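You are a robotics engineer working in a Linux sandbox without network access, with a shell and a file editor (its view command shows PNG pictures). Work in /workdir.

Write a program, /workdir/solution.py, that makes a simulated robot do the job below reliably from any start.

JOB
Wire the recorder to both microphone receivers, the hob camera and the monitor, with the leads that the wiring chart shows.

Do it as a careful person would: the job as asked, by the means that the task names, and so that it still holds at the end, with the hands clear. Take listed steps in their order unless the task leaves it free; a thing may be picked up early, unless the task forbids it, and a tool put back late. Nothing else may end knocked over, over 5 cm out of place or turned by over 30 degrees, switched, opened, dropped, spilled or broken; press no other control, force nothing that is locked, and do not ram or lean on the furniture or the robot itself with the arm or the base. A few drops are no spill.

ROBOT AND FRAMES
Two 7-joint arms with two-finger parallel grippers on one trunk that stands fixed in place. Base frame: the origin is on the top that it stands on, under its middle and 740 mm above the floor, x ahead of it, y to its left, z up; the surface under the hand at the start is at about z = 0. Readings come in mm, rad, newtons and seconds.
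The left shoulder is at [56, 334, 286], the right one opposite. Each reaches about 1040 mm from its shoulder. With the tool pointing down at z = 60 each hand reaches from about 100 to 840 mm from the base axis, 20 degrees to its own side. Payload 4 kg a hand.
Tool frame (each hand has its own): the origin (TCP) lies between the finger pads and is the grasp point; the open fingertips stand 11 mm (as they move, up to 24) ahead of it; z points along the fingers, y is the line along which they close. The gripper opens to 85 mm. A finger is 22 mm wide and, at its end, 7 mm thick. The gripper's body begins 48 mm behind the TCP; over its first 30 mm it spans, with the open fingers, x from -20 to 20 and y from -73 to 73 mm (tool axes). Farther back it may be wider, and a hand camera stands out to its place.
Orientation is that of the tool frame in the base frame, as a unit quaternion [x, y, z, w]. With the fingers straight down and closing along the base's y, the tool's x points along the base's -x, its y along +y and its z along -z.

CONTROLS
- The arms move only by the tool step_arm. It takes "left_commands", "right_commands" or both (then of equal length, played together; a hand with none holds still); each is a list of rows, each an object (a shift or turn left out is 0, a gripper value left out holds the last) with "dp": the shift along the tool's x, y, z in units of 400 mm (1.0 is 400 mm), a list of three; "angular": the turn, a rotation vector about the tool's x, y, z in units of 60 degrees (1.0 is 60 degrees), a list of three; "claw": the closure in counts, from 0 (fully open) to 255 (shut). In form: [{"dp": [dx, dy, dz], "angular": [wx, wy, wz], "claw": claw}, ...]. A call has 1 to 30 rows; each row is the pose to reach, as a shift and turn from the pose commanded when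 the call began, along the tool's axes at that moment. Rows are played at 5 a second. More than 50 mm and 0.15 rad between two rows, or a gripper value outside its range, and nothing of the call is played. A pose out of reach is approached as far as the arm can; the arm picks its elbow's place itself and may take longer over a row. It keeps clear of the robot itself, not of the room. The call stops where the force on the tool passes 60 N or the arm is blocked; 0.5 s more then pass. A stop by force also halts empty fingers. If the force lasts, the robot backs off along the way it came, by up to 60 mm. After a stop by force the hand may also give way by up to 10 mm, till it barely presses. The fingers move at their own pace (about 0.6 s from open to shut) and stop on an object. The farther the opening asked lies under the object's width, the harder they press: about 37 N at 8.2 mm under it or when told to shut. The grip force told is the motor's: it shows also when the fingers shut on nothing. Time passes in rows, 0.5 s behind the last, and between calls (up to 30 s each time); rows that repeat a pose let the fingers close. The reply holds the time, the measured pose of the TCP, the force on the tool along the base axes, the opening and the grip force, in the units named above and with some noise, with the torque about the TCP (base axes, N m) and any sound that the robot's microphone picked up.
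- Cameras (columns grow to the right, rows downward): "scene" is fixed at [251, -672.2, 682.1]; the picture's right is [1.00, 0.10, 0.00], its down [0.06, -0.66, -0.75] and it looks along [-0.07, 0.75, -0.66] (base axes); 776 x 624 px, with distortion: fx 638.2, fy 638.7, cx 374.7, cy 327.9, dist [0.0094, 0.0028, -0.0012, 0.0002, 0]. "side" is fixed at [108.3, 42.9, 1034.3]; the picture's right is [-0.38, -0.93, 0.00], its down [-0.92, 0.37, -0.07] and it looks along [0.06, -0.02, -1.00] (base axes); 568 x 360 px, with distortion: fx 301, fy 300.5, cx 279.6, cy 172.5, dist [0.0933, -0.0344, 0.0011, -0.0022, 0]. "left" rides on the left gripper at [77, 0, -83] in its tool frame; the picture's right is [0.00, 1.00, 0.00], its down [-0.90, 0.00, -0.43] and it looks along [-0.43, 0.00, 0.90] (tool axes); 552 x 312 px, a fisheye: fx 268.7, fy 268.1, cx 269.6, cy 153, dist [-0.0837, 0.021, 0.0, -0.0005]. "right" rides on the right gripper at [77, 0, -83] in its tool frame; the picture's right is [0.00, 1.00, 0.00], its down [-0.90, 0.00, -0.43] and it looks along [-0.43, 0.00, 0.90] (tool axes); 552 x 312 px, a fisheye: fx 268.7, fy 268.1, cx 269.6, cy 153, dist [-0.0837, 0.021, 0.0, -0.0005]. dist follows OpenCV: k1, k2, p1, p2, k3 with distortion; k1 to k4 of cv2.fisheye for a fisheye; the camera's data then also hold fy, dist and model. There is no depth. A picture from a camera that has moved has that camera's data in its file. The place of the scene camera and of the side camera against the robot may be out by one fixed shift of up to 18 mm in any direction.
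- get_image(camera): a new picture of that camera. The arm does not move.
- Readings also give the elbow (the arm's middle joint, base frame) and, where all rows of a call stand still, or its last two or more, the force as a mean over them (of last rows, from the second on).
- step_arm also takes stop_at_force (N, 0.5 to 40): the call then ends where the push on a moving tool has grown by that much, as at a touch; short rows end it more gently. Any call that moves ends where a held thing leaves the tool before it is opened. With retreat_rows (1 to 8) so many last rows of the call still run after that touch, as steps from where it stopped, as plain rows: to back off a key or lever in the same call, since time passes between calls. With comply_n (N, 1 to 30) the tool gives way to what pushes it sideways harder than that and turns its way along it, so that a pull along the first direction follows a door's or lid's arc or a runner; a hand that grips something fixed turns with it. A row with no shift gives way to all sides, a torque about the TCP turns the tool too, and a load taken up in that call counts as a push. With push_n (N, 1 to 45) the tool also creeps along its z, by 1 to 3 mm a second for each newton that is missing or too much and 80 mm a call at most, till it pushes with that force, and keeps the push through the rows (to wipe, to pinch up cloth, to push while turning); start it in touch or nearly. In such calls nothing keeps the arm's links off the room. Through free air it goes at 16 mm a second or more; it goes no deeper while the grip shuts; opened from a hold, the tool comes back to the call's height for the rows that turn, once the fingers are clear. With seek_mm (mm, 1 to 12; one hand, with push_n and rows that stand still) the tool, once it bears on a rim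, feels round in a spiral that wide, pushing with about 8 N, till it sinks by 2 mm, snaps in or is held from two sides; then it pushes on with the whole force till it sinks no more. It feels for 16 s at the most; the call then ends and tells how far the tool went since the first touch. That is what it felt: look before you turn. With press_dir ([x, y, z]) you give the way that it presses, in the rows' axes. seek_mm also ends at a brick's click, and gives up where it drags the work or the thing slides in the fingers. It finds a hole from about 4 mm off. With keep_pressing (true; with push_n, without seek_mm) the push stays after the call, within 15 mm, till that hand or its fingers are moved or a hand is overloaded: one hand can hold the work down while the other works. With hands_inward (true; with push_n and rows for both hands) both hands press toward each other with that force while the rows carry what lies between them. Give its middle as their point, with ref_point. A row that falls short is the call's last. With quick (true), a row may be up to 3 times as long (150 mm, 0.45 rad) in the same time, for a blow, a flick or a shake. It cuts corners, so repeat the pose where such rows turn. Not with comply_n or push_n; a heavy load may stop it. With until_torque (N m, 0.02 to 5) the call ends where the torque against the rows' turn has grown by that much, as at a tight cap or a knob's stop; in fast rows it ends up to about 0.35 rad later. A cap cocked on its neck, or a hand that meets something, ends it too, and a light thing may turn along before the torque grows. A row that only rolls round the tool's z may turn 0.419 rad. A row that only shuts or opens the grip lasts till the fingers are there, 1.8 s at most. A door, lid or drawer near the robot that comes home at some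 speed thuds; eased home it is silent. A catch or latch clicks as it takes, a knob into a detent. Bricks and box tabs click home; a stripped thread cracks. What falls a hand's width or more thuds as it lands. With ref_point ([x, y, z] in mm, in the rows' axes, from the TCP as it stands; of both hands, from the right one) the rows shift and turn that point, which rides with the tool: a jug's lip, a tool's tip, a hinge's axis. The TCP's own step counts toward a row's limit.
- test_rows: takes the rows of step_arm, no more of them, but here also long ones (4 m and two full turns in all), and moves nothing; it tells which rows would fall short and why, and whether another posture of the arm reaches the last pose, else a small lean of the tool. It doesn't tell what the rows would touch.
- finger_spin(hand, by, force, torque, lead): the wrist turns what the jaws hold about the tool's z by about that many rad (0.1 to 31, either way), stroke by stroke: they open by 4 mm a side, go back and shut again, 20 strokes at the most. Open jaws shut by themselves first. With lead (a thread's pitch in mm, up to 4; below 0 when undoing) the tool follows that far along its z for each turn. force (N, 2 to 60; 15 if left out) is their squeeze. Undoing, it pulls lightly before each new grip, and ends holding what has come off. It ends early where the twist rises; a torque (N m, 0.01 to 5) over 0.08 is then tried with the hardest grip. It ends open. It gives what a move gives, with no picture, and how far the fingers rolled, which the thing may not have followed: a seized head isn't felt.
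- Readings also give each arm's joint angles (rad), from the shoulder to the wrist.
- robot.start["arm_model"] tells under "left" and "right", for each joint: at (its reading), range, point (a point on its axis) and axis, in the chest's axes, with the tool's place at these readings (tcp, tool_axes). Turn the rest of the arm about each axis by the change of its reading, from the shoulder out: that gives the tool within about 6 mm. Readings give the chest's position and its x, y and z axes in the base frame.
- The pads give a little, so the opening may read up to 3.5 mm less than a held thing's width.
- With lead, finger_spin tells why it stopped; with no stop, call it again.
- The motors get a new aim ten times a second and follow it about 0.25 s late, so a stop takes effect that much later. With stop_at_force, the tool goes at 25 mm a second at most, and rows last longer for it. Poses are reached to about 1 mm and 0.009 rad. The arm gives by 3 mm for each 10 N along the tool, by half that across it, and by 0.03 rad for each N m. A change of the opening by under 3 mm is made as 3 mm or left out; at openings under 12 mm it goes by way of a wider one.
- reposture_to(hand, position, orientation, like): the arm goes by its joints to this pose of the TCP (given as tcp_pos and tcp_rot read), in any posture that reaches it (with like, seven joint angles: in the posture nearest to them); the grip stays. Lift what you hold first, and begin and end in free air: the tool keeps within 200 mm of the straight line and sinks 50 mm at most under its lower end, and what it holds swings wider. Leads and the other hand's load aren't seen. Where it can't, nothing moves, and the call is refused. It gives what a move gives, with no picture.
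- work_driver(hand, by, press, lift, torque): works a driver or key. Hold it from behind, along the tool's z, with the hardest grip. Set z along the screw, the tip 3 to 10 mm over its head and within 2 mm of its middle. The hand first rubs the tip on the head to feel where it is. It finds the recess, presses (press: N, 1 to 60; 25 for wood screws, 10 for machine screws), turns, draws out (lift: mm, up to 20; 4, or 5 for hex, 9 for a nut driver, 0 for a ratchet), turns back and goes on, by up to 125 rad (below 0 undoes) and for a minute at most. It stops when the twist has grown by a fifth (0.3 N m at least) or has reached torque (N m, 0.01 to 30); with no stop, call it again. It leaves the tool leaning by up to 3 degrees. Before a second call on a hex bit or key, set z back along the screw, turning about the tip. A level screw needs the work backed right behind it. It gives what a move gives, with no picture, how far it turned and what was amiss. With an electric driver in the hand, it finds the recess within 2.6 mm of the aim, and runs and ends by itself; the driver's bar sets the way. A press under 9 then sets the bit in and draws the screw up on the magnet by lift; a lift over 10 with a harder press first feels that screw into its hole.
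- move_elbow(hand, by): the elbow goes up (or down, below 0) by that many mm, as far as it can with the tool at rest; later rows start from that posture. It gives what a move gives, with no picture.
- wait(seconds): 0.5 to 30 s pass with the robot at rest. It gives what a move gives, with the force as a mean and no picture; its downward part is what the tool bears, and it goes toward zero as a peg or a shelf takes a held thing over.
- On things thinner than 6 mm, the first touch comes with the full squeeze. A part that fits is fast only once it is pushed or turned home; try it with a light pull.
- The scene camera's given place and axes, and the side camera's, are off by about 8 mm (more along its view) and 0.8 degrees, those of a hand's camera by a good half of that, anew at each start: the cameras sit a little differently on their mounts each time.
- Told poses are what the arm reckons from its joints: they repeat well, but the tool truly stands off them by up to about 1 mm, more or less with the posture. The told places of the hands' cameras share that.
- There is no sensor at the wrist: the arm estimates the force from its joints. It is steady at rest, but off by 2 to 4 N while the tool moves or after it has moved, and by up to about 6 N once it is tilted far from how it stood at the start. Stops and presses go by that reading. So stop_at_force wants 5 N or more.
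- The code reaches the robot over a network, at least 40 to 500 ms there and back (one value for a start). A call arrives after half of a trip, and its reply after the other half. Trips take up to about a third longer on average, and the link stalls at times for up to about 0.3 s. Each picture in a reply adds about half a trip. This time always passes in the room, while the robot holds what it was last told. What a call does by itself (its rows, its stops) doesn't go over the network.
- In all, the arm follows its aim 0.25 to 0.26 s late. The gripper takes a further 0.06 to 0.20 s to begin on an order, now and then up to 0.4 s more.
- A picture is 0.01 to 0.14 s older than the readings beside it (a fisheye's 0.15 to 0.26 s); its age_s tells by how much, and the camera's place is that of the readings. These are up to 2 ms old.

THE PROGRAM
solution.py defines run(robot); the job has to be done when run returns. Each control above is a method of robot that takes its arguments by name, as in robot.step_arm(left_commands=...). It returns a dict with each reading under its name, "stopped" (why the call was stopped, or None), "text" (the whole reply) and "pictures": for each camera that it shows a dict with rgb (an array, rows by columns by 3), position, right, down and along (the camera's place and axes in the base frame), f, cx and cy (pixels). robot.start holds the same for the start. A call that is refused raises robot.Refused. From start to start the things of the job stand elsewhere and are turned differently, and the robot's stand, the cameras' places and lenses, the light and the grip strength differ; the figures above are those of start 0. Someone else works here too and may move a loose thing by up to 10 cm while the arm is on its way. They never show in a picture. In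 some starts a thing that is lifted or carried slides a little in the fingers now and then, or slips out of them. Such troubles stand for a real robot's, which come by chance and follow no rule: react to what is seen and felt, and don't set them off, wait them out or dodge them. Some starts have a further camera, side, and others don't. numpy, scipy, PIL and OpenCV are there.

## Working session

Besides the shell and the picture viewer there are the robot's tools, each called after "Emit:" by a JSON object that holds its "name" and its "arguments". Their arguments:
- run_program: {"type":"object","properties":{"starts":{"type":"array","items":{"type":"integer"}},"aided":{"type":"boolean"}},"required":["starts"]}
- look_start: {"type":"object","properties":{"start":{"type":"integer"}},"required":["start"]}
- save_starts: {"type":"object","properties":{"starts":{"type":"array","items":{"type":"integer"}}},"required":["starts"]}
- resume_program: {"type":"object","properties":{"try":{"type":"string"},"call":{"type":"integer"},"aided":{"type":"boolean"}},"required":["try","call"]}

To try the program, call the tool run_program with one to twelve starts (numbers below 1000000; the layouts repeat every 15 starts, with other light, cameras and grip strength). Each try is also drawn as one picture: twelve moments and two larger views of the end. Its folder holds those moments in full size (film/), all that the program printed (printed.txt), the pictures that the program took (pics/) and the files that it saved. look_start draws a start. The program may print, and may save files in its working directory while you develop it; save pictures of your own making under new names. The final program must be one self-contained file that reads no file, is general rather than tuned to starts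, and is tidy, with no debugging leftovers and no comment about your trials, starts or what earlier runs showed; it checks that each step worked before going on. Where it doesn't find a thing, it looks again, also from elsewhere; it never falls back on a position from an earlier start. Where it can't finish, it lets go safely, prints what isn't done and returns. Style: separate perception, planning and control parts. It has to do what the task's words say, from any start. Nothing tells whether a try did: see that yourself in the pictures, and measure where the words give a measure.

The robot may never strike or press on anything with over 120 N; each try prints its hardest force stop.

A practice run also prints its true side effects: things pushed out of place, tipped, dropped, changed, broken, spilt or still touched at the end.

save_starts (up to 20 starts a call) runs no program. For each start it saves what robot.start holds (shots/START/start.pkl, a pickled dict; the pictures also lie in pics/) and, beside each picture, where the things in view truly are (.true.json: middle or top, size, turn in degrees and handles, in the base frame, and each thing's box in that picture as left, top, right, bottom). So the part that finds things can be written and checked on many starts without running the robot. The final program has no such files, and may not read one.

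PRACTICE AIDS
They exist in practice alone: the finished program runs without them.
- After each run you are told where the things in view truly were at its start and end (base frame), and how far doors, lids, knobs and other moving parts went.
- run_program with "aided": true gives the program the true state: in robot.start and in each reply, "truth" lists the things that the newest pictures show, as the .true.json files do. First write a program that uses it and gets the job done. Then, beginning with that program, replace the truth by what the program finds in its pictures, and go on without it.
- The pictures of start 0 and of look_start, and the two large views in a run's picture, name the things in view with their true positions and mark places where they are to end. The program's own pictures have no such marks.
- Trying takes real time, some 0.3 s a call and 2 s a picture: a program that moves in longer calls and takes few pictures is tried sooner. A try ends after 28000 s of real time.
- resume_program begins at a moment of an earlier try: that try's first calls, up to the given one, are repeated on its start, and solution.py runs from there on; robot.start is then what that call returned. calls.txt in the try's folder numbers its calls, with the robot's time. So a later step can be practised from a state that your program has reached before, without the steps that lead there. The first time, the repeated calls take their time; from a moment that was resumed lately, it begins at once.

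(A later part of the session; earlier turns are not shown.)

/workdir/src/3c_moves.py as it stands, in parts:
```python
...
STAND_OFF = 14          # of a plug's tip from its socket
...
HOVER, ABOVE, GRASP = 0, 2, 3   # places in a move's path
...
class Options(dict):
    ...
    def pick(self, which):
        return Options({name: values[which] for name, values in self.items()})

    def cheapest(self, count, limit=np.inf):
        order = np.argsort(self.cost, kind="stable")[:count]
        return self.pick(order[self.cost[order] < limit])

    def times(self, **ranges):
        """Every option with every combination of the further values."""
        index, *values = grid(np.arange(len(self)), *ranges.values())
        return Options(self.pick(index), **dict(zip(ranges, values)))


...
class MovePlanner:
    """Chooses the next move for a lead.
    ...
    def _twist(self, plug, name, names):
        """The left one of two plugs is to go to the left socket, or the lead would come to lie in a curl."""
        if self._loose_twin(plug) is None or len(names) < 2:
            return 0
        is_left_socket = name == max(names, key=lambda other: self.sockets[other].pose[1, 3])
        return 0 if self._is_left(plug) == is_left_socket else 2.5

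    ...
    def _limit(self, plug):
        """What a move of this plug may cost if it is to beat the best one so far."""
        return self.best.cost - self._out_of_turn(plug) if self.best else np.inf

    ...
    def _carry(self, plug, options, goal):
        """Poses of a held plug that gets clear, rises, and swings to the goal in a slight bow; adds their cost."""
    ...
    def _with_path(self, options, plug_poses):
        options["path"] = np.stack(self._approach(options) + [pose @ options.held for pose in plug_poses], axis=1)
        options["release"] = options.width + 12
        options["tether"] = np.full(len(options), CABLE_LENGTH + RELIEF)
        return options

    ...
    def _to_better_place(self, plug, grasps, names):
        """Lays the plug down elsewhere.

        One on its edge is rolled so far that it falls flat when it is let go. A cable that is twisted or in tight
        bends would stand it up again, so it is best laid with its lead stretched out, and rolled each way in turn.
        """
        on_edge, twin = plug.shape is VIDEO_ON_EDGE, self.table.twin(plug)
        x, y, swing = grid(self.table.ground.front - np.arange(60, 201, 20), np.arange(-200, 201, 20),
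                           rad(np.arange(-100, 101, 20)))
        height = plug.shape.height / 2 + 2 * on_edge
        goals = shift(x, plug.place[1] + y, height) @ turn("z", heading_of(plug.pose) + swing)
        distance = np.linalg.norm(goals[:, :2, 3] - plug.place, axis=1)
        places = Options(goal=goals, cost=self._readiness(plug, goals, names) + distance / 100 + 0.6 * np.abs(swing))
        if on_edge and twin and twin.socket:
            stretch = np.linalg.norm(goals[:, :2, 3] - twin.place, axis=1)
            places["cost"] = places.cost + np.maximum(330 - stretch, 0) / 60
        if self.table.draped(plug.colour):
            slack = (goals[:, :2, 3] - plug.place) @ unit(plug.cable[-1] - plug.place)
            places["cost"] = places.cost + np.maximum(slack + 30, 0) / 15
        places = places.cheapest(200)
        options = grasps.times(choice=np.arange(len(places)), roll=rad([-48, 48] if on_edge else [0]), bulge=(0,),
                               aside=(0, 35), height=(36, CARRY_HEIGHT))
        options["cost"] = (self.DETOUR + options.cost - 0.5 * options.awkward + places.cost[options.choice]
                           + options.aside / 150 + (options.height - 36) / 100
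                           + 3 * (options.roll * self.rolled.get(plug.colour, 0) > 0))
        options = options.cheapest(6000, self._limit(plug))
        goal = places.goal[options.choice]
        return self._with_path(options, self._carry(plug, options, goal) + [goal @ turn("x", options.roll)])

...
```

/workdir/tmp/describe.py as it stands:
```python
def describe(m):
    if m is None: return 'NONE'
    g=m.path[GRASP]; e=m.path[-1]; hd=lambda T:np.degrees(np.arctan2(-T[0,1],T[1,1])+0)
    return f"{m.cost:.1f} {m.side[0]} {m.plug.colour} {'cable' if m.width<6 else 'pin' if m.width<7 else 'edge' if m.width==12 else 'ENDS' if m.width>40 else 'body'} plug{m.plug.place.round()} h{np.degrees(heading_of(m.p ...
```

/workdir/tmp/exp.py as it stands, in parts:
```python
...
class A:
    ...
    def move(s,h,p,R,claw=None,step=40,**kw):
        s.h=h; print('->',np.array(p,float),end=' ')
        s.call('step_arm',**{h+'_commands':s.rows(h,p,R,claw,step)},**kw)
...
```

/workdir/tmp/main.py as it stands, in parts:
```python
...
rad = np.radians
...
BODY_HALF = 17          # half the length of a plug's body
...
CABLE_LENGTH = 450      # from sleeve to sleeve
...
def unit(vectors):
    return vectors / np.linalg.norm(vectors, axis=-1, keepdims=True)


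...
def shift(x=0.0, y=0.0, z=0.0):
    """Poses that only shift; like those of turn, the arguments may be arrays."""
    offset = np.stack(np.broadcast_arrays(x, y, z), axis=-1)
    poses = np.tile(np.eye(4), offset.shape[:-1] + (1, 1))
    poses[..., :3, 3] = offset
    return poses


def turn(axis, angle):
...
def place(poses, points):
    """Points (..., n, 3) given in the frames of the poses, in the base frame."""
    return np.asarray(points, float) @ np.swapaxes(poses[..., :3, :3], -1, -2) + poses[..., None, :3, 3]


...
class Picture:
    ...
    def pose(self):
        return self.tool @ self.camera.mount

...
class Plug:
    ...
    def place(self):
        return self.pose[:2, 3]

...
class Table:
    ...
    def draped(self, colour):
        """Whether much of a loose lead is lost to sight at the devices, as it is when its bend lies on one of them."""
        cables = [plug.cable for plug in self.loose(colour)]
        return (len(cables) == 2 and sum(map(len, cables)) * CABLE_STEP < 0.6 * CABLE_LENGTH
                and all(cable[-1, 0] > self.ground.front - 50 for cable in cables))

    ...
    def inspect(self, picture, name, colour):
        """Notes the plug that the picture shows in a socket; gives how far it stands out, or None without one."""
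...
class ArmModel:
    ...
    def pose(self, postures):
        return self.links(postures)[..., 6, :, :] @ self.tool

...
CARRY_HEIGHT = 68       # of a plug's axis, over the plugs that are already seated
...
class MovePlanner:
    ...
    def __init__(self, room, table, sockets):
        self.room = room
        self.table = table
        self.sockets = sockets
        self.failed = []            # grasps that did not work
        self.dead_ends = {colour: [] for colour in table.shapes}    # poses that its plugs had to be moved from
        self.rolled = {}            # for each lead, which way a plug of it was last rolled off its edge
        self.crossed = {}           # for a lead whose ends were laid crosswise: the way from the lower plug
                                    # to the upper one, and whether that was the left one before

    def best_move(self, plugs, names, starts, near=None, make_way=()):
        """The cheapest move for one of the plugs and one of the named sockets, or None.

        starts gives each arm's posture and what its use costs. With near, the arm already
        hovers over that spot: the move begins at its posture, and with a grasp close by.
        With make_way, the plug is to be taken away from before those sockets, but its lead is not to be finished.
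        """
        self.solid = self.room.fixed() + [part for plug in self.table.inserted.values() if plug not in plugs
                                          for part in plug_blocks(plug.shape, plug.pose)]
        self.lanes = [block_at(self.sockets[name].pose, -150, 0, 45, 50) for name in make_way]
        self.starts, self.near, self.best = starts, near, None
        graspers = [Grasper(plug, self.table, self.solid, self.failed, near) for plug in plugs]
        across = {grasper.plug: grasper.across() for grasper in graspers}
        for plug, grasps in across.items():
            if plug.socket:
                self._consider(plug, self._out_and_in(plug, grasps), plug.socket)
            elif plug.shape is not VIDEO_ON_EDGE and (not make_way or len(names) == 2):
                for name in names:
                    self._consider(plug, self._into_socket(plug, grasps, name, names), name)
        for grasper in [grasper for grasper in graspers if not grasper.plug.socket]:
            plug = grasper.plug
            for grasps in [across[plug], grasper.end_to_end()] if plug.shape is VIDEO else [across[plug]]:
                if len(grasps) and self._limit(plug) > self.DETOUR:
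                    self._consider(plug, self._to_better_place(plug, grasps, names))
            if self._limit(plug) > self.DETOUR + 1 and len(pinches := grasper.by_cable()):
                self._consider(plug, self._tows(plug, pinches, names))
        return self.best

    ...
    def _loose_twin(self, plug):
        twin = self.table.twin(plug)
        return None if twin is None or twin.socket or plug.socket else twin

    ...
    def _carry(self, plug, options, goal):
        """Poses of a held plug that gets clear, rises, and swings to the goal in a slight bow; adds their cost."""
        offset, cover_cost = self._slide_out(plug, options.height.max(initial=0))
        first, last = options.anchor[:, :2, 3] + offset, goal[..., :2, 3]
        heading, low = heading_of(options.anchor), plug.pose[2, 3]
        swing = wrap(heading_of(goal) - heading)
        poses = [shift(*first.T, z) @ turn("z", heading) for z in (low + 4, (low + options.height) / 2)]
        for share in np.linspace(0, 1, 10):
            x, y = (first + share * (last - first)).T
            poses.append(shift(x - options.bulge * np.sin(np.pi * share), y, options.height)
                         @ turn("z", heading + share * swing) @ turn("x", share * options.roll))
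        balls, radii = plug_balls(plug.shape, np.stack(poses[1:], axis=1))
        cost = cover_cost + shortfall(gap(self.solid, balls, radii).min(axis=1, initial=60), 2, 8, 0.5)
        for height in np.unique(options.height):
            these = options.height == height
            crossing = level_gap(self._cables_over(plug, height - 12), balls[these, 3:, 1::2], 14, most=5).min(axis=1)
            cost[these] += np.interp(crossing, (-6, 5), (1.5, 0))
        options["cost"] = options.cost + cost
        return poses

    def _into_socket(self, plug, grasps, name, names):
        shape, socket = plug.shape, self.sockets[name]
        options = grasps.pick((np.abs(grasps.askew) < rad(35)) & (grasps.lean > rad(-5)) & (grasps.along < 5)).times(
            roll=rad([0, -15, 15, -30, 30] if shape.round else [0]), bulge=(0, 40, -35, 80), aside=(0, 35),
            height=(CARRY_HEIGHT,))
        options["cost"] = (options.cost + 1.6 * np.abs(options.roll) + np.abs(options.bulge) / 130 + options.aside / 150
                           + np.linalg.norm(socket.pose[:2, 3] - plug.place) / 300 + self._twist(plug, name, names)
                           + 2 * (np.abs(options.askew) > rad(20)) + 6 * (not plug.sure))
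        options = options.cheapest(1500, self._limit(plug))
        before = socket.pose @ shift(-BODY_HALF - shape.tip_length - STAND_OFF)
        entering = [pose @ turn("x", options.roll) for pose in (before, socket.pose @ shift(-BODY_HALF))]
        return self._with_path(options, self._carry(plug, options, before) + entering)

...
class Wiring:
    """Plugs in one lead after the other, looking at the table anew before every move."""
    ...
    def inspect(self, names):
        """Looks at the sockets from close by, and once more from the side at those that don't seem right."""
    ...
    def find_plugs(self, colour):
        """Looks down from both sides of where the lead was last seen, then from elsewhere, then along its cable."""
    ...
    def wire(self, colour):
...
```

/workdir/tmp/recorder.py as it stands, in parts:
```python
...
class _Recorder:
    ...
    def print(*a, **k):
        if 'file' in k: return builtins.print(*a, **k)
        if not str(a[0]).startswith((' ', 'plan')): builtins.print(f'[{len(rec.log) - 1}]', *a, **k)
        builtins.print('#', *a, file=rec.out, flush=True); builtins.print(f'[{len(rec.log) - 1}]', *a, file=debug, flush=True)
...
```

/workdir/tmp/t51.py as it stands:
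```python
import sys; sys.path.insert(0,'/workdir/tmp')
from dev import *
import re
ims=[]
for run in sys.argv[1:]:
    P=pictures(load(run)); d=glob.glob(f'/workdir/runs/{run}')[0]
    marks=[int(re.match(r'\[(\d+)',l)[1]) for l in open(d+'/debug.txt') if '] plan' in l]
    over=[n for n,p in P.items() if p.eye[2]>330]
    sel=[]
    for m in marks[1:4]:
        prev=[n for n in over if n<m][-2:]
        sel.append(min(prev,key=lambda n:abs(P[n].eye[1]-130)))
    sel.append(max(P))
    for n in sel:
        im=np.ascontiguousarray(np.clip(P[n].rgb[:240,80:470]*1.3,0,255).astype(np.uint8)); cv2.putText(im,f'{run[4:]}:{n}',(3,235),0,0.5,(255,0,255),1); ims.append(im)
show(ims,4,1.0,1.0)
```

View /workdir/tmp/v.png

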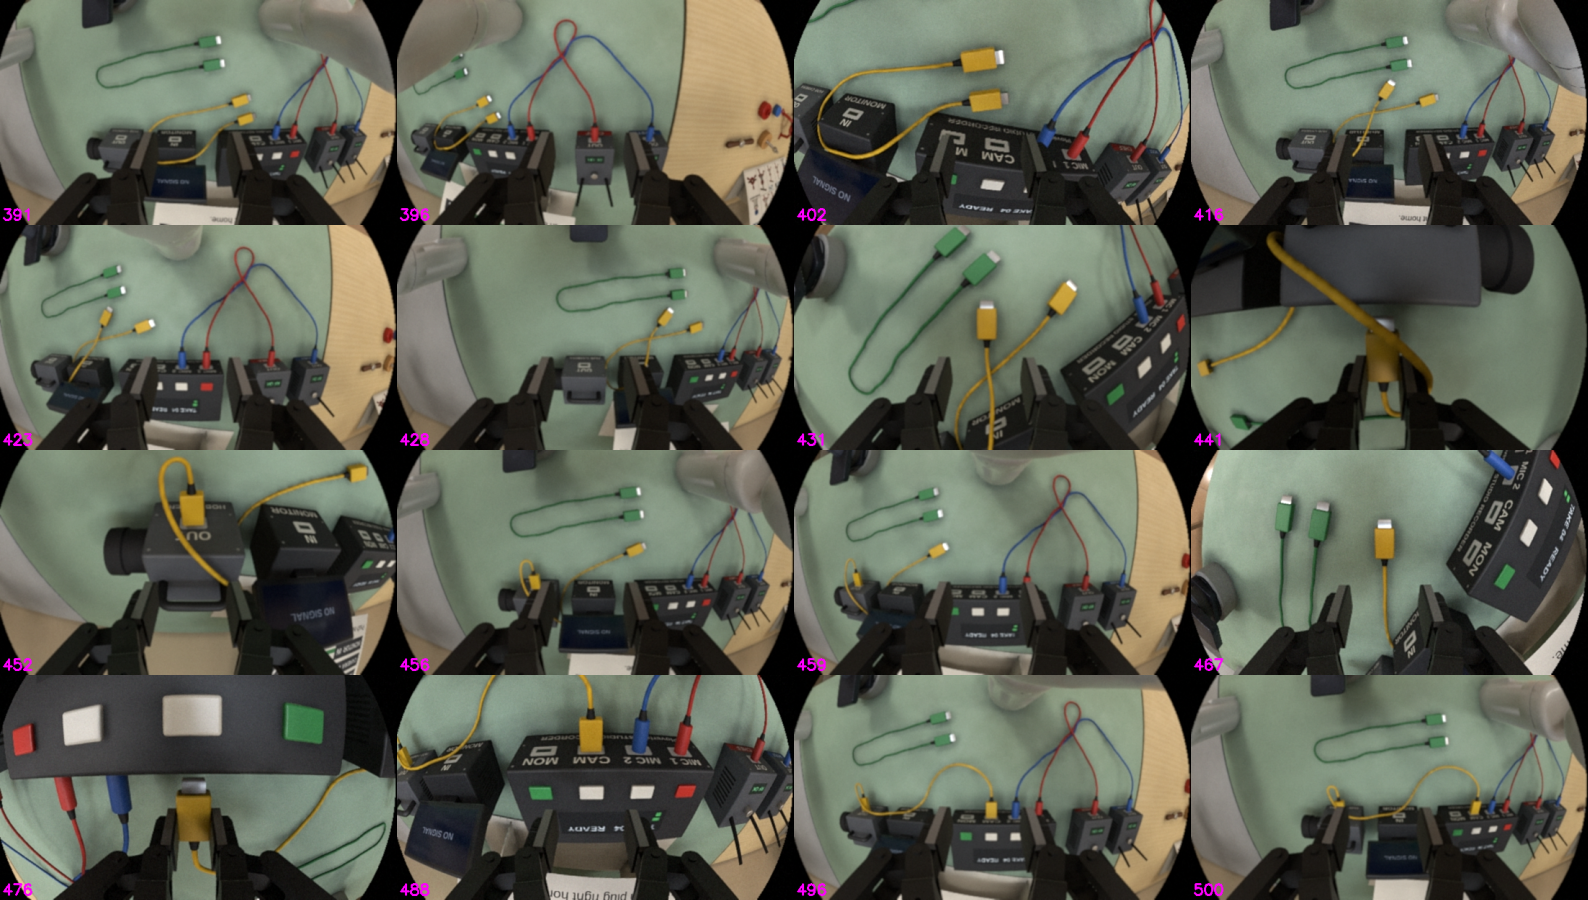

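```bash
cd /workdir && grep -n "CABLE_LENGTH\s*=\|RELIEF\s*=\|BODY_HALF\s*=" src/*.py && python - <<'E'
import re
p='src/3c_moves.py'; s=open(p).read()
a='''        if self.table.draped(plug.colour):
            slack = (goals[:, :2, 3] - plug.place) @ unit(plug.cable[-1] - plug.place)
            places["cost"] = places.cost + np.maximum(slack + 30, 0) / 15
'''
assert a in s
s=s.replace(a,''); open(p,'w').write(s)
E
cat > tmp/x_bulge.py <<'E'

import os as _os
_start = int(_os.getcwd().split('start')[-1])
_VARIANTS = {6: (130, 68), 21: (170, 68), 36: (200, 68), 66: (130, 100), 81: (170, 100), 96: (200, 100), 156: (170, 68), 186: (170, 100)}
_into, _carry_out = MovePlanner._into_socket, Wiring.carry_out
def into_socket(self, plug, grasps, name, names):
    if plug.colour != 'yellow' or len(names) < 2:
        return _into(self, plug, grasps, name, names)
    bulge, height = _VARIANTS[_start]
    shape, socket = plug.shape, self.sockets[name]
    options = grasps.pick((np.abs(grasps.askew) < rad(35)) & (grasps.lean > rad(-5)) & (grasps.along < 5)).times(
        roll=rad([0]), bulge=(bulge, bulge - 25), aside=(0, 35), height=(height,))
    options["cost"] = (options.cost + (bulge - options.bulge) / 10 + options.aside / 150 + 0.5
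                       + np.linalg.norm(socket.pose[:2, 3] - plug.place) / 300 + self._twist(plug, name, names)
                       + 2 * (np.abs(options.askew) > rad(20)) + 6 * (not plug.sure))
    options = options.cheapest(1500, self._limit(plug))
    before = socket.pose @ shift(-BODY_HALF - shape.tip_length - STAND_OFF)
    entering = [pose @ turn("x", options.roll) for pose in (before, socket.pose @ shift(-BODY_HALF))]
    return self._with_path(options, self._carry(plug, options, before) + entering)
def carry_out(self, move):
    print('plan', describe(move), 'draped', self.table.draped(move.plug.colour), 'minx', move.path[GRASP:, 0, 3].min().round())
    _carry_out(self, move)
MovePlanner._into_socket, Wiring.carry_out = into_socket, carry_out
def wiring_run(self):
    self.clearing_left = dict.fromkeys(self.leads, 0)
    self.wire('yellow')
    self.find_plugs('green')
    self.inspect(['CAMERA', 'MONITOR'])
Wiring.run = wiring_run
E
./build.sh tmp/describe.py tmp/x_bulge.py tmp/recorder.py
```

```text
src/1_geometry.py:43:BODY_HALF = 17          # half the length of a plug's body
src/1_geometry.py:45:RELIEF = 10             # length of the black sleeve behind the body
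src/1_geometry.py:47:CABLE_LENGTH = 450      # from sleeve to sleeve
2414 solution.py
```

Emit:
{"name": "run_program", "arguments": {"starts": [6,21,36,66,81,96,156,186]}}

```text
start 6: the program ran to its end; ended at 394 s after 199 calls; force stops 0; side effects: none; picture: runs/043_start6/film.png
truly, at the start (base frame, mm): blue lead middle [287.0, 547.0, 3.0]; blue jack plug middle [283.0, 387.0, 8.0], turned 162.0 degrees; blue jack plug middle [237.0, 402.0, 8.0], turned 162.0 degrees; red lead middle [102.0, 593.0, 3.0]; red jack plug middle [115.0, 436.0, 8.0], turned 176.0 degrees; red jack plug middle [67.0, 440.0, 8.0], turned 176.0 degrees; yellow lead middle [312.0, 138.0, 34.0]; yellow video plug middle [289.0, 271.0, 6.0], turned 21.0 degrees; yellow video plug middle [244.0, 254.0, 6.0], turned 21.0 degrees; green lead middle [172.0, 43.0, 3.0]; green video plug middle [168.0, 191.0, 6.0], turned 11.0 degrees; green video plug middle [121.0, 181.0, 6.0], turned 11.0 degrees; wiring chart middle [594.0, 253.0, 178.0], turned -101.0 degrees
truly, at the end (base frame, mm): blue lead middle [287.0, 547.0, 3.0]; blue jack plug middle [283.0, 387.0, 8.0], turned 162.0 degrees; blue jack plug middle [237.0, 402.0, 8.0], turned 162.0 degrees; red lead middle [102.0, 593.0, 3.0]; red jack plug middle [115.0, 436.0, 8.0], turned 176.0 degrees; red jack plug middle [67.0, 440.0, 8.0], turned 176.0 degrees; yellow lead middle [217.0, 110.0, 37.0]; yellow video plug middle [302.0, -10.0, 41.0], turned -90.0 degrees; yellow video plug middle [302.0, 291.0, 42.0], turned 90.0 degrees; green lead middle [172.0, 43.0, 3.0]; green video plug middle [168.0, 191.0, 6.0], turned 11.0 degrees; green video plug middle [121.0, 181.0, 6.0], turned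 11.0 degrees
[199] Not done: no plug is home in CHEF, MIC 1, HOST, MIC 2, MONITOR, MON.

start 21: the program ran to its end; ended at 412 s after 205 calls; force stops 0; side effects: none; picture: runs/043_start21/film.png
truly, at the start (base frame, mm): blue lead middle [287.0, 547.0, 3.0]; blue jack plug middle [283.0, 387.0, 8.0], turned 162.0 degrees; blue jack plug middle [237.0, 402.0, 8.0], turned 162.0 degrees; red lead middle [102.0, 593.0, 3.0]; red jack plug middle [115.0, 436.0, 8.0], turned 176.0 degrees; red jack plug middle [67.0, 440.0, 8.0], turned 176.0 degrees; yellow lead middle [312.0, 138.0, 34.0]; yellow video plug middle [289.0, 271.0, 6.0], turned 21.0 degrees; yellow video plug middle [244.0, 254.0, 6.0], turned 21.0 degrees; green lead middle [172.0, 43.0, 3.0]; green video plug middle [168.0, 191.0, 6.0], turned 11.0 degrees; green video plug middle [121.0, 181.0, 6.0], turned 11.0 degrees; wiring chart middle [594.0, 253.0, 178.0], turned -101.0 degrees
truly, at the end (base frame, mm): blue lead middle [287.0, 547.0, 3.0]; blue jack plug middle [283.0, 387.0, 8.0], turned 162.0 degrees; blue jack plug middle [237.0, 402.0, 8.0], turned 162.0 degrees; red lead middle [102.0, 593.0, 3.0]; red jack plug middle [115.0, 436.0, 8.0], turned 176.0 degrees; red jack plug middle [67.0, 440.0, 8.0], turned 176.0 degrees; yellow lead middle [199.0, 117.0, 40.0]; yellow video plug middle [302.0, -10.0, 42.0], turned -90.0 degrees; yellow video plug middle [302.0, 291.0, 43.0], turned 90.0 degrees; green lead middle [172.0, 43.0, 3.0]; green video plug middle [168.0, 191.0, 6.0], turned 11.0 degrees; green video plug middle [121.0, 181.0, 6.0], turned 11.0 degrees
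[205] Not done: no plug is home in CHEF, MIC 1, HOST, MIC 2, MONITOR, MON.

start 36: the program ran to its end; ended at 386 s after 203 calls; force stops 0; side effects: none; picture: runs/043_start36/film.png
truly, at the start (base frame, mm): blue lead middle [287.0, 547.0, 3.0]; blue jack plug middle [283.0, 387.0, 8.0], turned 162.0 degrees; blue jack plug middle [237.0, 402.0, 8.0], turned 162.0 degrees; red lead middle [102.0, 593.0, 3.0]; red jack plug middle [115.0, 436.0, 8.0], turned 176.0 degrees; red jack plug middle [67.0, 440.0, 8.0], turned 176.0 degrees; yellow lead middle [312.0, 138.0, 34.0]; yellow video plug middle [289.0, 271.0, 6.0], turned 21.0 degrees; yellow video plug middle [244.0, 254.0, 6.0], turned 21.0 degrees; green lead middle [172.0, 43.0, 3.0]; green video plug middle [168.0, 191.0, 6.0], turned 11.0 degrees; green video plug middle [121.0, 181.0, 6.0], turned 11.0 degrees; wiring chart middle [594.0, 253.0, 178.0], turned -101.0 degrees
truly, at the end (base frame, mm): blue lead middle [287.0, 547.0, 3.0]; blue jack plug middle [283.0, 387.0, 8.0], turned 162.0 degrees; blue jack plug middle [237.0, 402.0, 8.0], turned 162.0 degrees; red lead middle [102.0, 593.0, 3.0]; red jack plug middle [115.0, 436.0, 8.0], turned 176.0 degrees; red jack plug middle [67.0, 440.0, 8.0], turned 176.0 degrees; yellow lead middle [199.0, 118.0, 40.0]; yellow video plug middle [302.0, -10.0, 43.0], turned -91.0 degrees; yellow video plug middle [302.0, 291.0, 43.0], turned 90.0 degrees; green lead middle [172.0, 43.0, 3.0]; green video plug middle [168.0, 191.0, 6.0], turned 11.0 degrees; green video plug middle [121.0, 181.0, 6.0], turned 11.0 degrees
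[203] Not done: no plug is home in CHEF, MIC 1, HOST, MIC 2, MONITOR, MON.

start 66: the program ran to its end; ended at 406 s after 201 calls; force stops 0; side effects: none; picture: runs/043_start66/film.png
truly, at the start (base frame, mm): blue lead middle [287.0, 547.0, 3.0]; blue jack plug middle [284.0, 387.0, 8.0], turned 162.0 degrees; blue jack plug middle [238.0, 402.0, 8.0], turned 162.0 degrees; red lead middle [102.0, 593.0, 3.0]; red jack plug middle [115.0, 436.0, 8.0], turned 176.0 degrees; red jack plug middle [67.0, 440.0, 8.0], turned 176.0 degrees; yellow lead middle [312.0, 137.0, 34.0]; yellow video plug middle [289.0, 271.0, 6.0], turned 21.0 degrees; yellow video plug middle [244.0, 254.0, 6.0], turned 21.0 degrees; green lead middle [172.0, 43.0, 3.0]; green video plug middle [168.0, 191.0, 6.0], turned 11.0 degrees; green video plug middle [121.0, 181.0, 6.0], turned 11.0 degrees; wiring chart middle [594.0, 253.0, 178.0], turned -101.0 degrees
truly, at the end (base frame, mm): blue lead middle [287.0, 547.0, 3.0]; blue jack plug middle [284.0, 387.0, 8.0], turned 162.0 degrees; blue jack plug middle [238.0, 402.0, 8.0], turned 162.0 degrees; red lead middle [102.0, 593.0, 3.0]; red jack plug middle [115.0, 436.0, 8.0], turned 176.0 degrees; red jack plug middle [67.0, 440.0, 8.0], turned 176.0 degrees; yellow lead middle [206.0, 113.0, 40.0]; yellow video plug middle [302.0, -10.0, 42.0], turned -90.0 degrees; yellow video plug middle [302.0, 291.0, 42.0], turned 90.0 degrees; green lead middle [172.0, 43.0, 3.0]; green video plug middle [168.0, 191.0, 6.0], turned 11.0 degrees; green video plug middle [121.0, 181.0, 6.0], turned 11.0 degrees
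[201] Not done: no plug is home in CHEF, MIC 1, HOST, MIC 2, MONITOR, MON.

start 81: the program ran to its end; ended at 485 s after 219 calls; force stops 0; side effects: none; picture: runs/043_start81/film.png
truly, at the start (base frame, mm): blue lead middle [287.0, 547.0, 3.0]; blue jack plug middle [283.0, 387.0, 8.0], turned 162.0 degrees; blue jack plug middle [237.0, 402.0, 8.0], turned 162.0 degrees; red lead middle [102.0, 593.0, 3.0]; red jack plug middle [115.0, 436.0, 8.0], turned 176.0 degrees; red jack plug middle [67.0, 440.0, 8.0], turned 176.0 degrees; yellow lead middle [312.0, 138.0, 34.0]; yellow video plug middle [289.0, 271.0, 6.0], turned 21.0 degrees; yellow video plug middle [244.0, 254.0, 6.0], turned 21.0 degrees; green lead middle [172.0, 43.0, 3.0]; green video plug middle [168.0, 191.0, 6.0], turned 11.0 degrees; green video plug middle [121.0, 181.0, 6.0], turned 11.0 degrees; wiring chart middle [594.0, 253.0, 178.0], turned -101.0 degrees
truly, at the end (base frame, mm): blue lead middle [287.0, 547.0, 3.0]; blue jack plug middle [283.0, 387.0, 8.0], turned 162.0 degrees; blue jack plug middle [237.0, 402.0, 8.0], turned 162.0 degrees; red lead middle [102.0, 593.0, 3.0]; red jack plug middle [115.0, 436.0, 8.0], turned 176.0 degrees; red jack plug middle [67.0, 440.0, 8.0], turned 176.0 degrees; yellow lead middle [199.0, 117.0, 38.0]; yellow video plug middle [302.0, -10.0, 42.0], turned -90.0 degrees; yellow video plug middle [302.0, 291.0, 42.0], turned 90.0 degrees; green lead middle [172.0, 43.0, 3.0]; green video plug middle [168.0, 191.0, 6.0], turned 11.0 degrees; green video plug middle [121.0, 181.0, 6.0], turned 11.0 degrees
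[219] Not done: no plug is home in CHEF, MIC 1, HOST, MIC 2, MONITOR, MON.

start 96: the program ran to its end; ended at 536 s after 237 calls; force stops 0; side effects: none; picture: runs/043_start96/film.png
truly, at the start (base frame, mm): blue lead middle [287.0, 547.0, 3.0]; blue jack plug middle [283.0, 387.0, 8.0], turned 162.0 degrees; blue jack plug middle [237.0, 402.0, 8.0], turned 162.0 degrees; red lead middle [102.0, 593.0, 3.0]; red jack plug middle [115.0, 436.0, 8.0], turned 176.0 degrees; red jack plug middle [67.0, 440.0, 8.0], turned 176.0 degrees; yellow lead middle [312.0, 138.0, 34.0]; yellow video plug middle [289.0, 271.0, 6.0], turned 21.0 degrees; yellow video plug middle [244.0, 254.0, 6.0], turned 21.0 degrees; green lead middle [172.0, 43.0, 3.0]; green video plug middle [168.0, 191.0, 6.0], turned 11.0 degrees; green video plug middle [121.0, 181.0, 6.0], turned 11.0 degrees; wiring chart middle [594.0, 253.0, 178.0], turned -101.0 degrees
truly, at the end (base frame, mm): blue lead middle [287.0, 547.0, 3.0]; blue jack plug middle [283.0, 387.0, 8.0], turned 162.0 degrees; blue jack plug middle [237.0, 402.0, 8.0], turned 162.0 degrees; red lead middle [102.0, 593.0, 3.0]; red jack plug middle [115.0, 436.0, 8.0], turned 176.0 degrees; red jack plug middle [67.0, 440.0, 8.0], turned 176.0 degrees; yellow lead middle [199.0, 117.0, 39.0]; yellow video plug middle [302.0, -10.0, 42.0], turned -90.0 degrees; yellow video plug middle [302.0, 291.0, 43.0], turned 90.0 degrees; green lead middle [172.0, 43.0, 3.0]; green video plug middle [168.0, 191.0, 6.0], turned 11.0 degrees; green video plug middle [121.0, 181.0, 6.0], turned 11.0 degrees
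[237] Not done: no plug is home in CHEF, MIC 1, HOST, MIC 2, MONITOR, MON.

start 156: the program ran to its end; ended at 391 s after 199 calls; force stops 0; side effects: none; picture: runs/043_start156/film.png
truly, at the start (base frame, mm): blue lead middle [287.0, 547.0, 3.0]; blue jack plug middle [284.0, 387.0, 8.0], turned 162.0 degrees; blue jack plug middle [238.0, 402.0, 8.0], turned 162.0 degrees; red lead middle [102.0, 593.0, 3.0]; red jack plug middle [115.0, 436.0, 8.0], turned 176.0 degrees; red jack plug middle [67.0, 440.0, 8.0], turned 176.0 degrees; yellow lead middle [312.0, 137.0, 34.0]; yellow video plug middle [289.0, 271.0, 6.0], turned 21.0 degrees; yellow video plug middle [244.0, 254.0, 6.0], turned 21.0 degrees; green lead middle [172.0, 43.0, 3.0]; green video plug middle [168.0, 191.0, 6.0], turned 11.0 degrees; green video plug middle [121.0, 181.0, 6.0], turned 11.0 degrees; wiring chart middle [594.0, 253.0, 178.0], turned -101.0 degrees
truly, at the end (base frame, mm): blue lead middle [287.0, 547.0, 3.0]; blue jack plug middle [284.0, 387.0, 8.0], turned 162.0 degrees; blue jack plug middle [238.0, 402.0, 8.0], turned 162.0 degrees; red lead middle [102.0, 593.0, 3.0]; red jack plug middle [115.0, 436.0, 8.0], turned 176.0 degrees; red jack plug middle [67.0, 440.0, 8.0], turned 176.0 degrees; yellow lead middle [199.0, 117.0, 40.0]; yellow video plug middle [302.0, -10.0, 42.0], turned -90.0 degrees; yellow video plug middle [302.0, 291.0, 43.0], turned 90.0 degrees; green lead middle [172.0, 43.0, 3.0]; green video plug middle [168.0, 191.0, 6.0], turned 11.0 degrees; green video plug middle [121.0, 181.0, 6.0], turned 11.0 degrees
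[199] Not done: no plug is home in CHEF, MIC 1, HOST, MIC 2, MONITOR, MON.

start 186: the program ran to its end; ended at 380 s after 198 calls; force stops 0; side effects: none; picture: runs/043_start186/film.png
truly, at the start (base frame, mm): blue lead middle [287.0, 547.0, 3.0]; blue jack plug middle [284.0, 387.0, 8.0], turned 162.0 degrees; blue jack plug middle [238.0, 402.0, 8.0], turned 162.0 degrees; red lead middle [102.0, 593.0, 3.0]; red jack plug middle [115.0, 436.0, 8.0], turned 176.0 degrees; red jack plug middle [67.0, 440.0, 8.0], turned 176.0 degrees; yellow lead middle [312.0, 137.0, 34.0]; yellow video plug middle [289.0, 271.0, 6.0], turned 21.0 degrees; yellow video plug middle [244.0, 254.0, 6.0], turned 21.0 degrees; green lead middle [172.0, 43.0, 3.0]; green video plug middle [168.0, 191.0, 6.0], turned 11.0 degrees; green video plug middle [121.0, 181.0, 6.0], turned 11.0 degrees; wiring chart middle [594.0, 253.0, 178.0], turned -101.0 degrees
truly, at the end (base frame, mm): blue lead middle [287.0, 547.0, 3.0]; blue jack plug middle [284.0, 387.0, 8.0], turned 162.0 degrees; blue jack plug middle [238.0, 402.0, 8.0], turned 162.0 degrees; red lead middle [102.0, 593.0, 3.0]; red jack plug middle [115.0, 436.0, 8.0], turned 176.0 degrees; red jack plug middle [67.0, 440.0, 8.0], turned 176.0 degrees; yellow lead middle [201.0, 115.0, 39.0]; yellow video plug middle [303.0, -10.0, 42.0], turned -90.0 degrees; yellow video plug middle [302.0, 291.0, 42.0], turned 90.0 degrees; green lead middle [172.0, 43.0, 3.0]; green video plug middle [168.0, 191.0, 6.0], turned 11.0 degrees; green video plug middle [121.0, 181.0, 6.0], turned 11.0 degrees
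[198] Not done: no plug is home in CHEF, MIC 1, HOST, MIC 2, MONITOR, MON.
```

```bash
cd /workdir && for s in 6 21 36 66 81 96 156 186; do echo == $s; cut -c1-190 runs/043_start$s/debug.txt | grep -v "Not done"; done; python tmp/t51.py 043_start6 043_start36 043_start81 043_start96 043_start186
```

```text
== 6
[76] plan 9.5 r yellow ENDS plug[290. 272.] h111 spot[275. 272.] hand13 tilt0 open55 -> [206. 157.] h-7 draped True minx 206.0
[109] plan 2.0 r yellow body plug[215. 164.] h153 spot[218. 162.] hand-27 tilt-10 open34 -> CAMERA h180 draped False minx 115.0
[152] plan 1.4 r yellow body plug[209. 231.] h96 spot[209. 227.] hand-84 tilt-5 open34 -> CAM h180 draped False minx 209.0
== 21
[79] plan 9.5 r yellow ENDS plug[290. 272.] h111 spot[275. 272.] hand13 tilt0 open55 -> [206. 157.] h-7 draped True minx 206.0
[113] plan 2.5 r yellow body plug[218. 164.] h153 spot[221. 163.] hand-27 tilt-5 open34 -> CAMERA h-180 draped False minx 77.0
[157] plan 1.4 r yellow body plug[207. 226.] h92 spot[207. 222.] hand-88 tilt-5 open34 -> CAM h-180 draped False minx 207.0
== 36
[75] plan 9.6 r yellow ENDS plug[290. 271.] h112 spot[275. 272.] hand14 tilt0 open55 -> [205. 157.] h-6 draped True minx 205.0
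[109] plan 4.1 r yellow body plug[218. 166.] h152 spot[221. 164.] hand-13 tilt0 open41 -> CAMERA h-180 draped False minx 48.0
[156] plan 1.5 r yellow body plug[204. 226.] h90 spot[204. 222.] hand-90 tilt-5 open34 -> CAM h-180 draped False minx 204.0
== 66
[77] plan 9.7 r yellow ENDS plug[290. 272.] h111 spot[275. 272.] hand13 tilt0 open55 -> [203. 192.] h13 draped True minx 203.0
[111] plan 2.1 r yellow body plug[220. 197.] h142 spot[223. 194.] hand-38 tilt-10 open34 -> CAMERA h-180 draped False minx 117.0
[153] plan 1.4 r yellow body plug[208. 229.] h97 spot[209. 226.] hand-83 tilt-5 open34 -> CAM h-180 draped False minx 209.0
== 81
[96] plan 9.5 r yellow ENDS plug[290. 271.] h112 spot[275. 271.] hand14 tilt0 open55 -> [206. 156.] h-6 draped True minx 206.0
[129] plan 2.4 r yellow body plug[212. 161.] h154 spot[216. 159.] hand-26 tilt-5 open34 -> CAMERA h180 draped False minx 74.0
[172] plan 1.4 r yellow body plug[204. 229.] h91 spot[204. 225.] hand-89 tilt-5 open34 -> CAM h180 draped False minx 204.0
== 96
[75] plan 9.5 r yellow ENDS plug[290. 271.] h111 spot[275. 272.] hand13 tilt0 open55 -> [206. 137.] h-7 draped True minx 206.0
[109] plan 6.2 l yellow body plug[209. 144.] h162 spot[211. 143.] hand-18 tilt-15 open34 -> [221. 136.] h-78 draped False minx 217.0
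[143] plan 5.1 r yellow body plug[214. 152.] h151 spot[218. 150.] hand-29 tilt-5 open34 -> CAMERA h180 draped True minx 70.0
[190] plan 1.4 r yellow body plug[205. 230.] h88 spot[205. 226.] hand-92 tilt-5 open34 -> CAM h180 draped False minx 205.0
== 156
[78] plan 9.5 r yellow ENDS plug[290. 272.] h111 spot[275. 272.] hand13 tilt0 open55 -> [206. 157.] h-7 draped True minx 206.0
[111] plan 2.6 r yellow body plug[213. 162.] h155 spot[217. 160.] hand-25 tilt-5 open34 -> CAMERA h180 draped False minx 75.0
[152] plan 1.4 r yellow body plug[207. 226.] h92 spot[207. 222.] hand-88 tilt-5 open34 -> CAM h180 draped False minx 207.0
== 186
[76] plan 9.5 r yellow ENDS plug[290. 271.] h111 spot[275. 272.] hand13 tilt0 open55 -> [206. 137.] h-7 draped True minx 206.0
[109] plan 3.6 r yellow body plug[208. 145.] h161 spot[212. 144.] hand-4 tilt-5 open41 -> CAMERA h180 draped False minx 73.0
[151] plan 1.4 r yellow body plug[206. 229.] h92 spot[206. 225.] hand-88 tilt-5 open34 -> CAM h180 draped False minx 206.0
```

View /workdir/tmp/v.png

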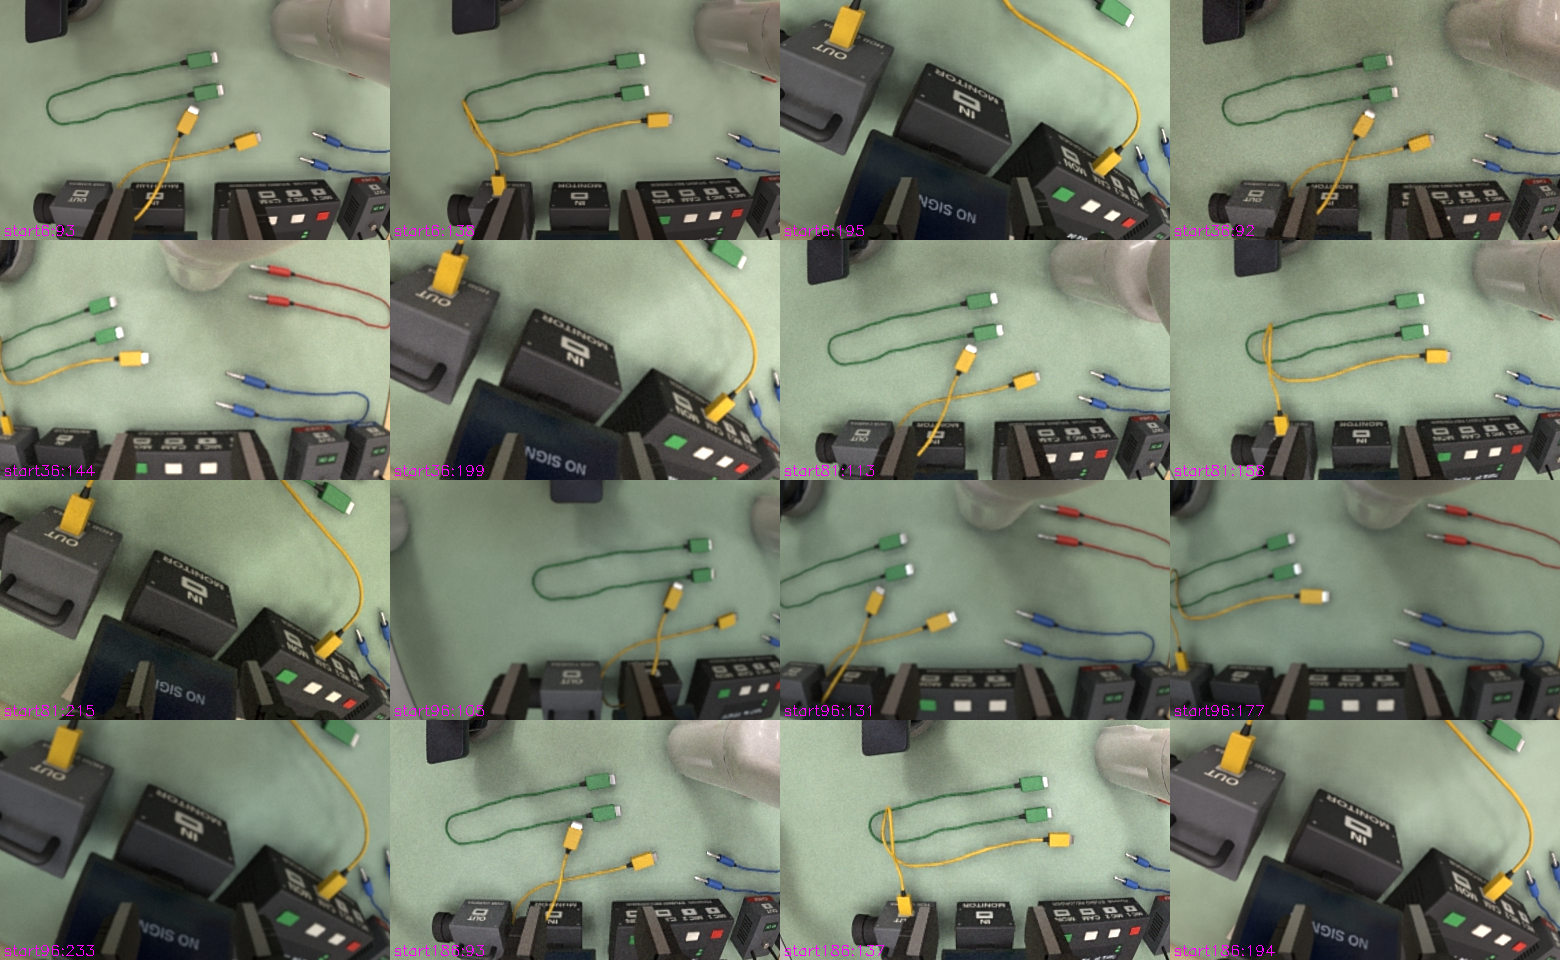

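```bash
cd /workdir && python - <<'E'
p='src/3c_moves.py'; s=open(p).read()
def rep(a,b):
    global s
    assert s.count(a)==1,a
    s=s.replace(a,b)
rep('''        self.rolled = {}            # for each lead, which way a plug of it was last rolled off its edge
''','''        self.draped = set()         # leads that were seen to lie partly on a device
        self.rolled = {}            # for each lead, which way a plug of it was last rolled off its edge
''')
rep('''        self.starts, self.near, self.best = starts, near, None
        graspers''','''        self.starts, self.near, self.best = starts, near, None
        self.draped |= {plug.colour for plug in plugs if self.table.draped(plug.colour)}
        graspers''')
rep('''    def _into_socket(self, plug, grasps, name, names):
        shape, socket = plug.shape, self.sockets[name]
        options = grasps.pick((np.abs(grasps.askew) < rad(35)) & (grasps.lean > rad(-5)) & (grasps.along < 5)).times(
            roll=rad([0, -15, 15, -30, 30] if shape.round else [0]), bulge=(0, 40, -35, 80), aside=(0, 35),
            height=(CARRY_HEIGHT,))
        options["cost"] = (options.cost + 1.6 * np.abs(options.roll) + np.abs(options.bulge) / 130 + options.aside / 150
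                           + np.linalg.norm(socket.pose[:2, 3] - plug.place) / 300 + self._twist(plug, name, names)
                           + 2 * (np.abs(options.askew) > rad(20)) + 6 * (not plug.sure))
        options = options.cheapest(1500, self._limit(plug))
        before = socket.pose @ shift(-BODY_HALF - shape.tip_length - STAND_OFF)
''','''    def _best_bulge(self, plug, goal):
        """A lead that lies partly on a device is drawn off it by a wide bow in its first plug's way.
        Left there, it could wrap over that plug and hang across other sockets."""
        if plug.colour not in self.draped or self._loose_twin(plug) is None:
            return 0
        return max((plug.place[0] + goal[0, 3]) / 2 - self.table.ground.front + CABLE_LENGTH / 2, 0)

    def _into_socket(self, plug, grasps, name, names):
        shape, socket = plug.shape, self.sockets[name]
        before = socket.pose @ shift(-BODY_HALF - shape.tip_length - STAND_OFF)
        bulge = self._best_bulge(plug, before)
        options = grasps.pick((np.abs(grasps.askew) < rad(35)) & (grasps.lean > rad(-5)) & (grasps.along < 5)).times(
            roll=rad([0, -15, 15, -30, 30] if shape.round else [0]), aside=(0, 35), height=(CARRY_HEIGHT,),
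            bulge=sorted({0, bulge - 35, bulge, bulge + 40, bulge + 80}))
        options["cost"] = (options.cost + 1.6 * np.abs(options.roll) + options.aside / 150
                           + np.interp(options.bulge - bulge, (-150, -35, 0, 80), (3, 0.27, 0, 0.62))
                           + np.linalg.norm(socket.pose[:2, 3] - plug.place) / 300 + self._twist(plug, name, names)
                           + 2 * (np.abs(options.askew) > rad(20)) + 6 * (not plug.sure))
        options = options.cheapest(1500, self._limit(plug))
''')
rep('swings to the goal in a slight bow;','swings to the goal in a bow;')
open(p,'w').write(s)
E
grep -n "self.front" src/*.py | head -3
cat > tmp/x_log.py <<'E'

_carry_out = Wiring.carry_out
def carry_out(self, move):
    print('plan', describe(move), 'draped', self.planner.draped, 'minx', move.path[GRASP:, 0, 3].min().round())
    _carry_out(self, move)
Wiring.carry_out = carry_out
E
./build.sh tmp/describe.py tmp/x_log.py tmp/recorder.py; awk 'length>120' tmp/main.py
```

```text
src/2b_plugs.py:179:        self.front = places[:, 0].min()
src/2b_plugs.py:180:        self.xs = np.arange(-60, self.front + 60, self.CELL)
2402 solution.py
```

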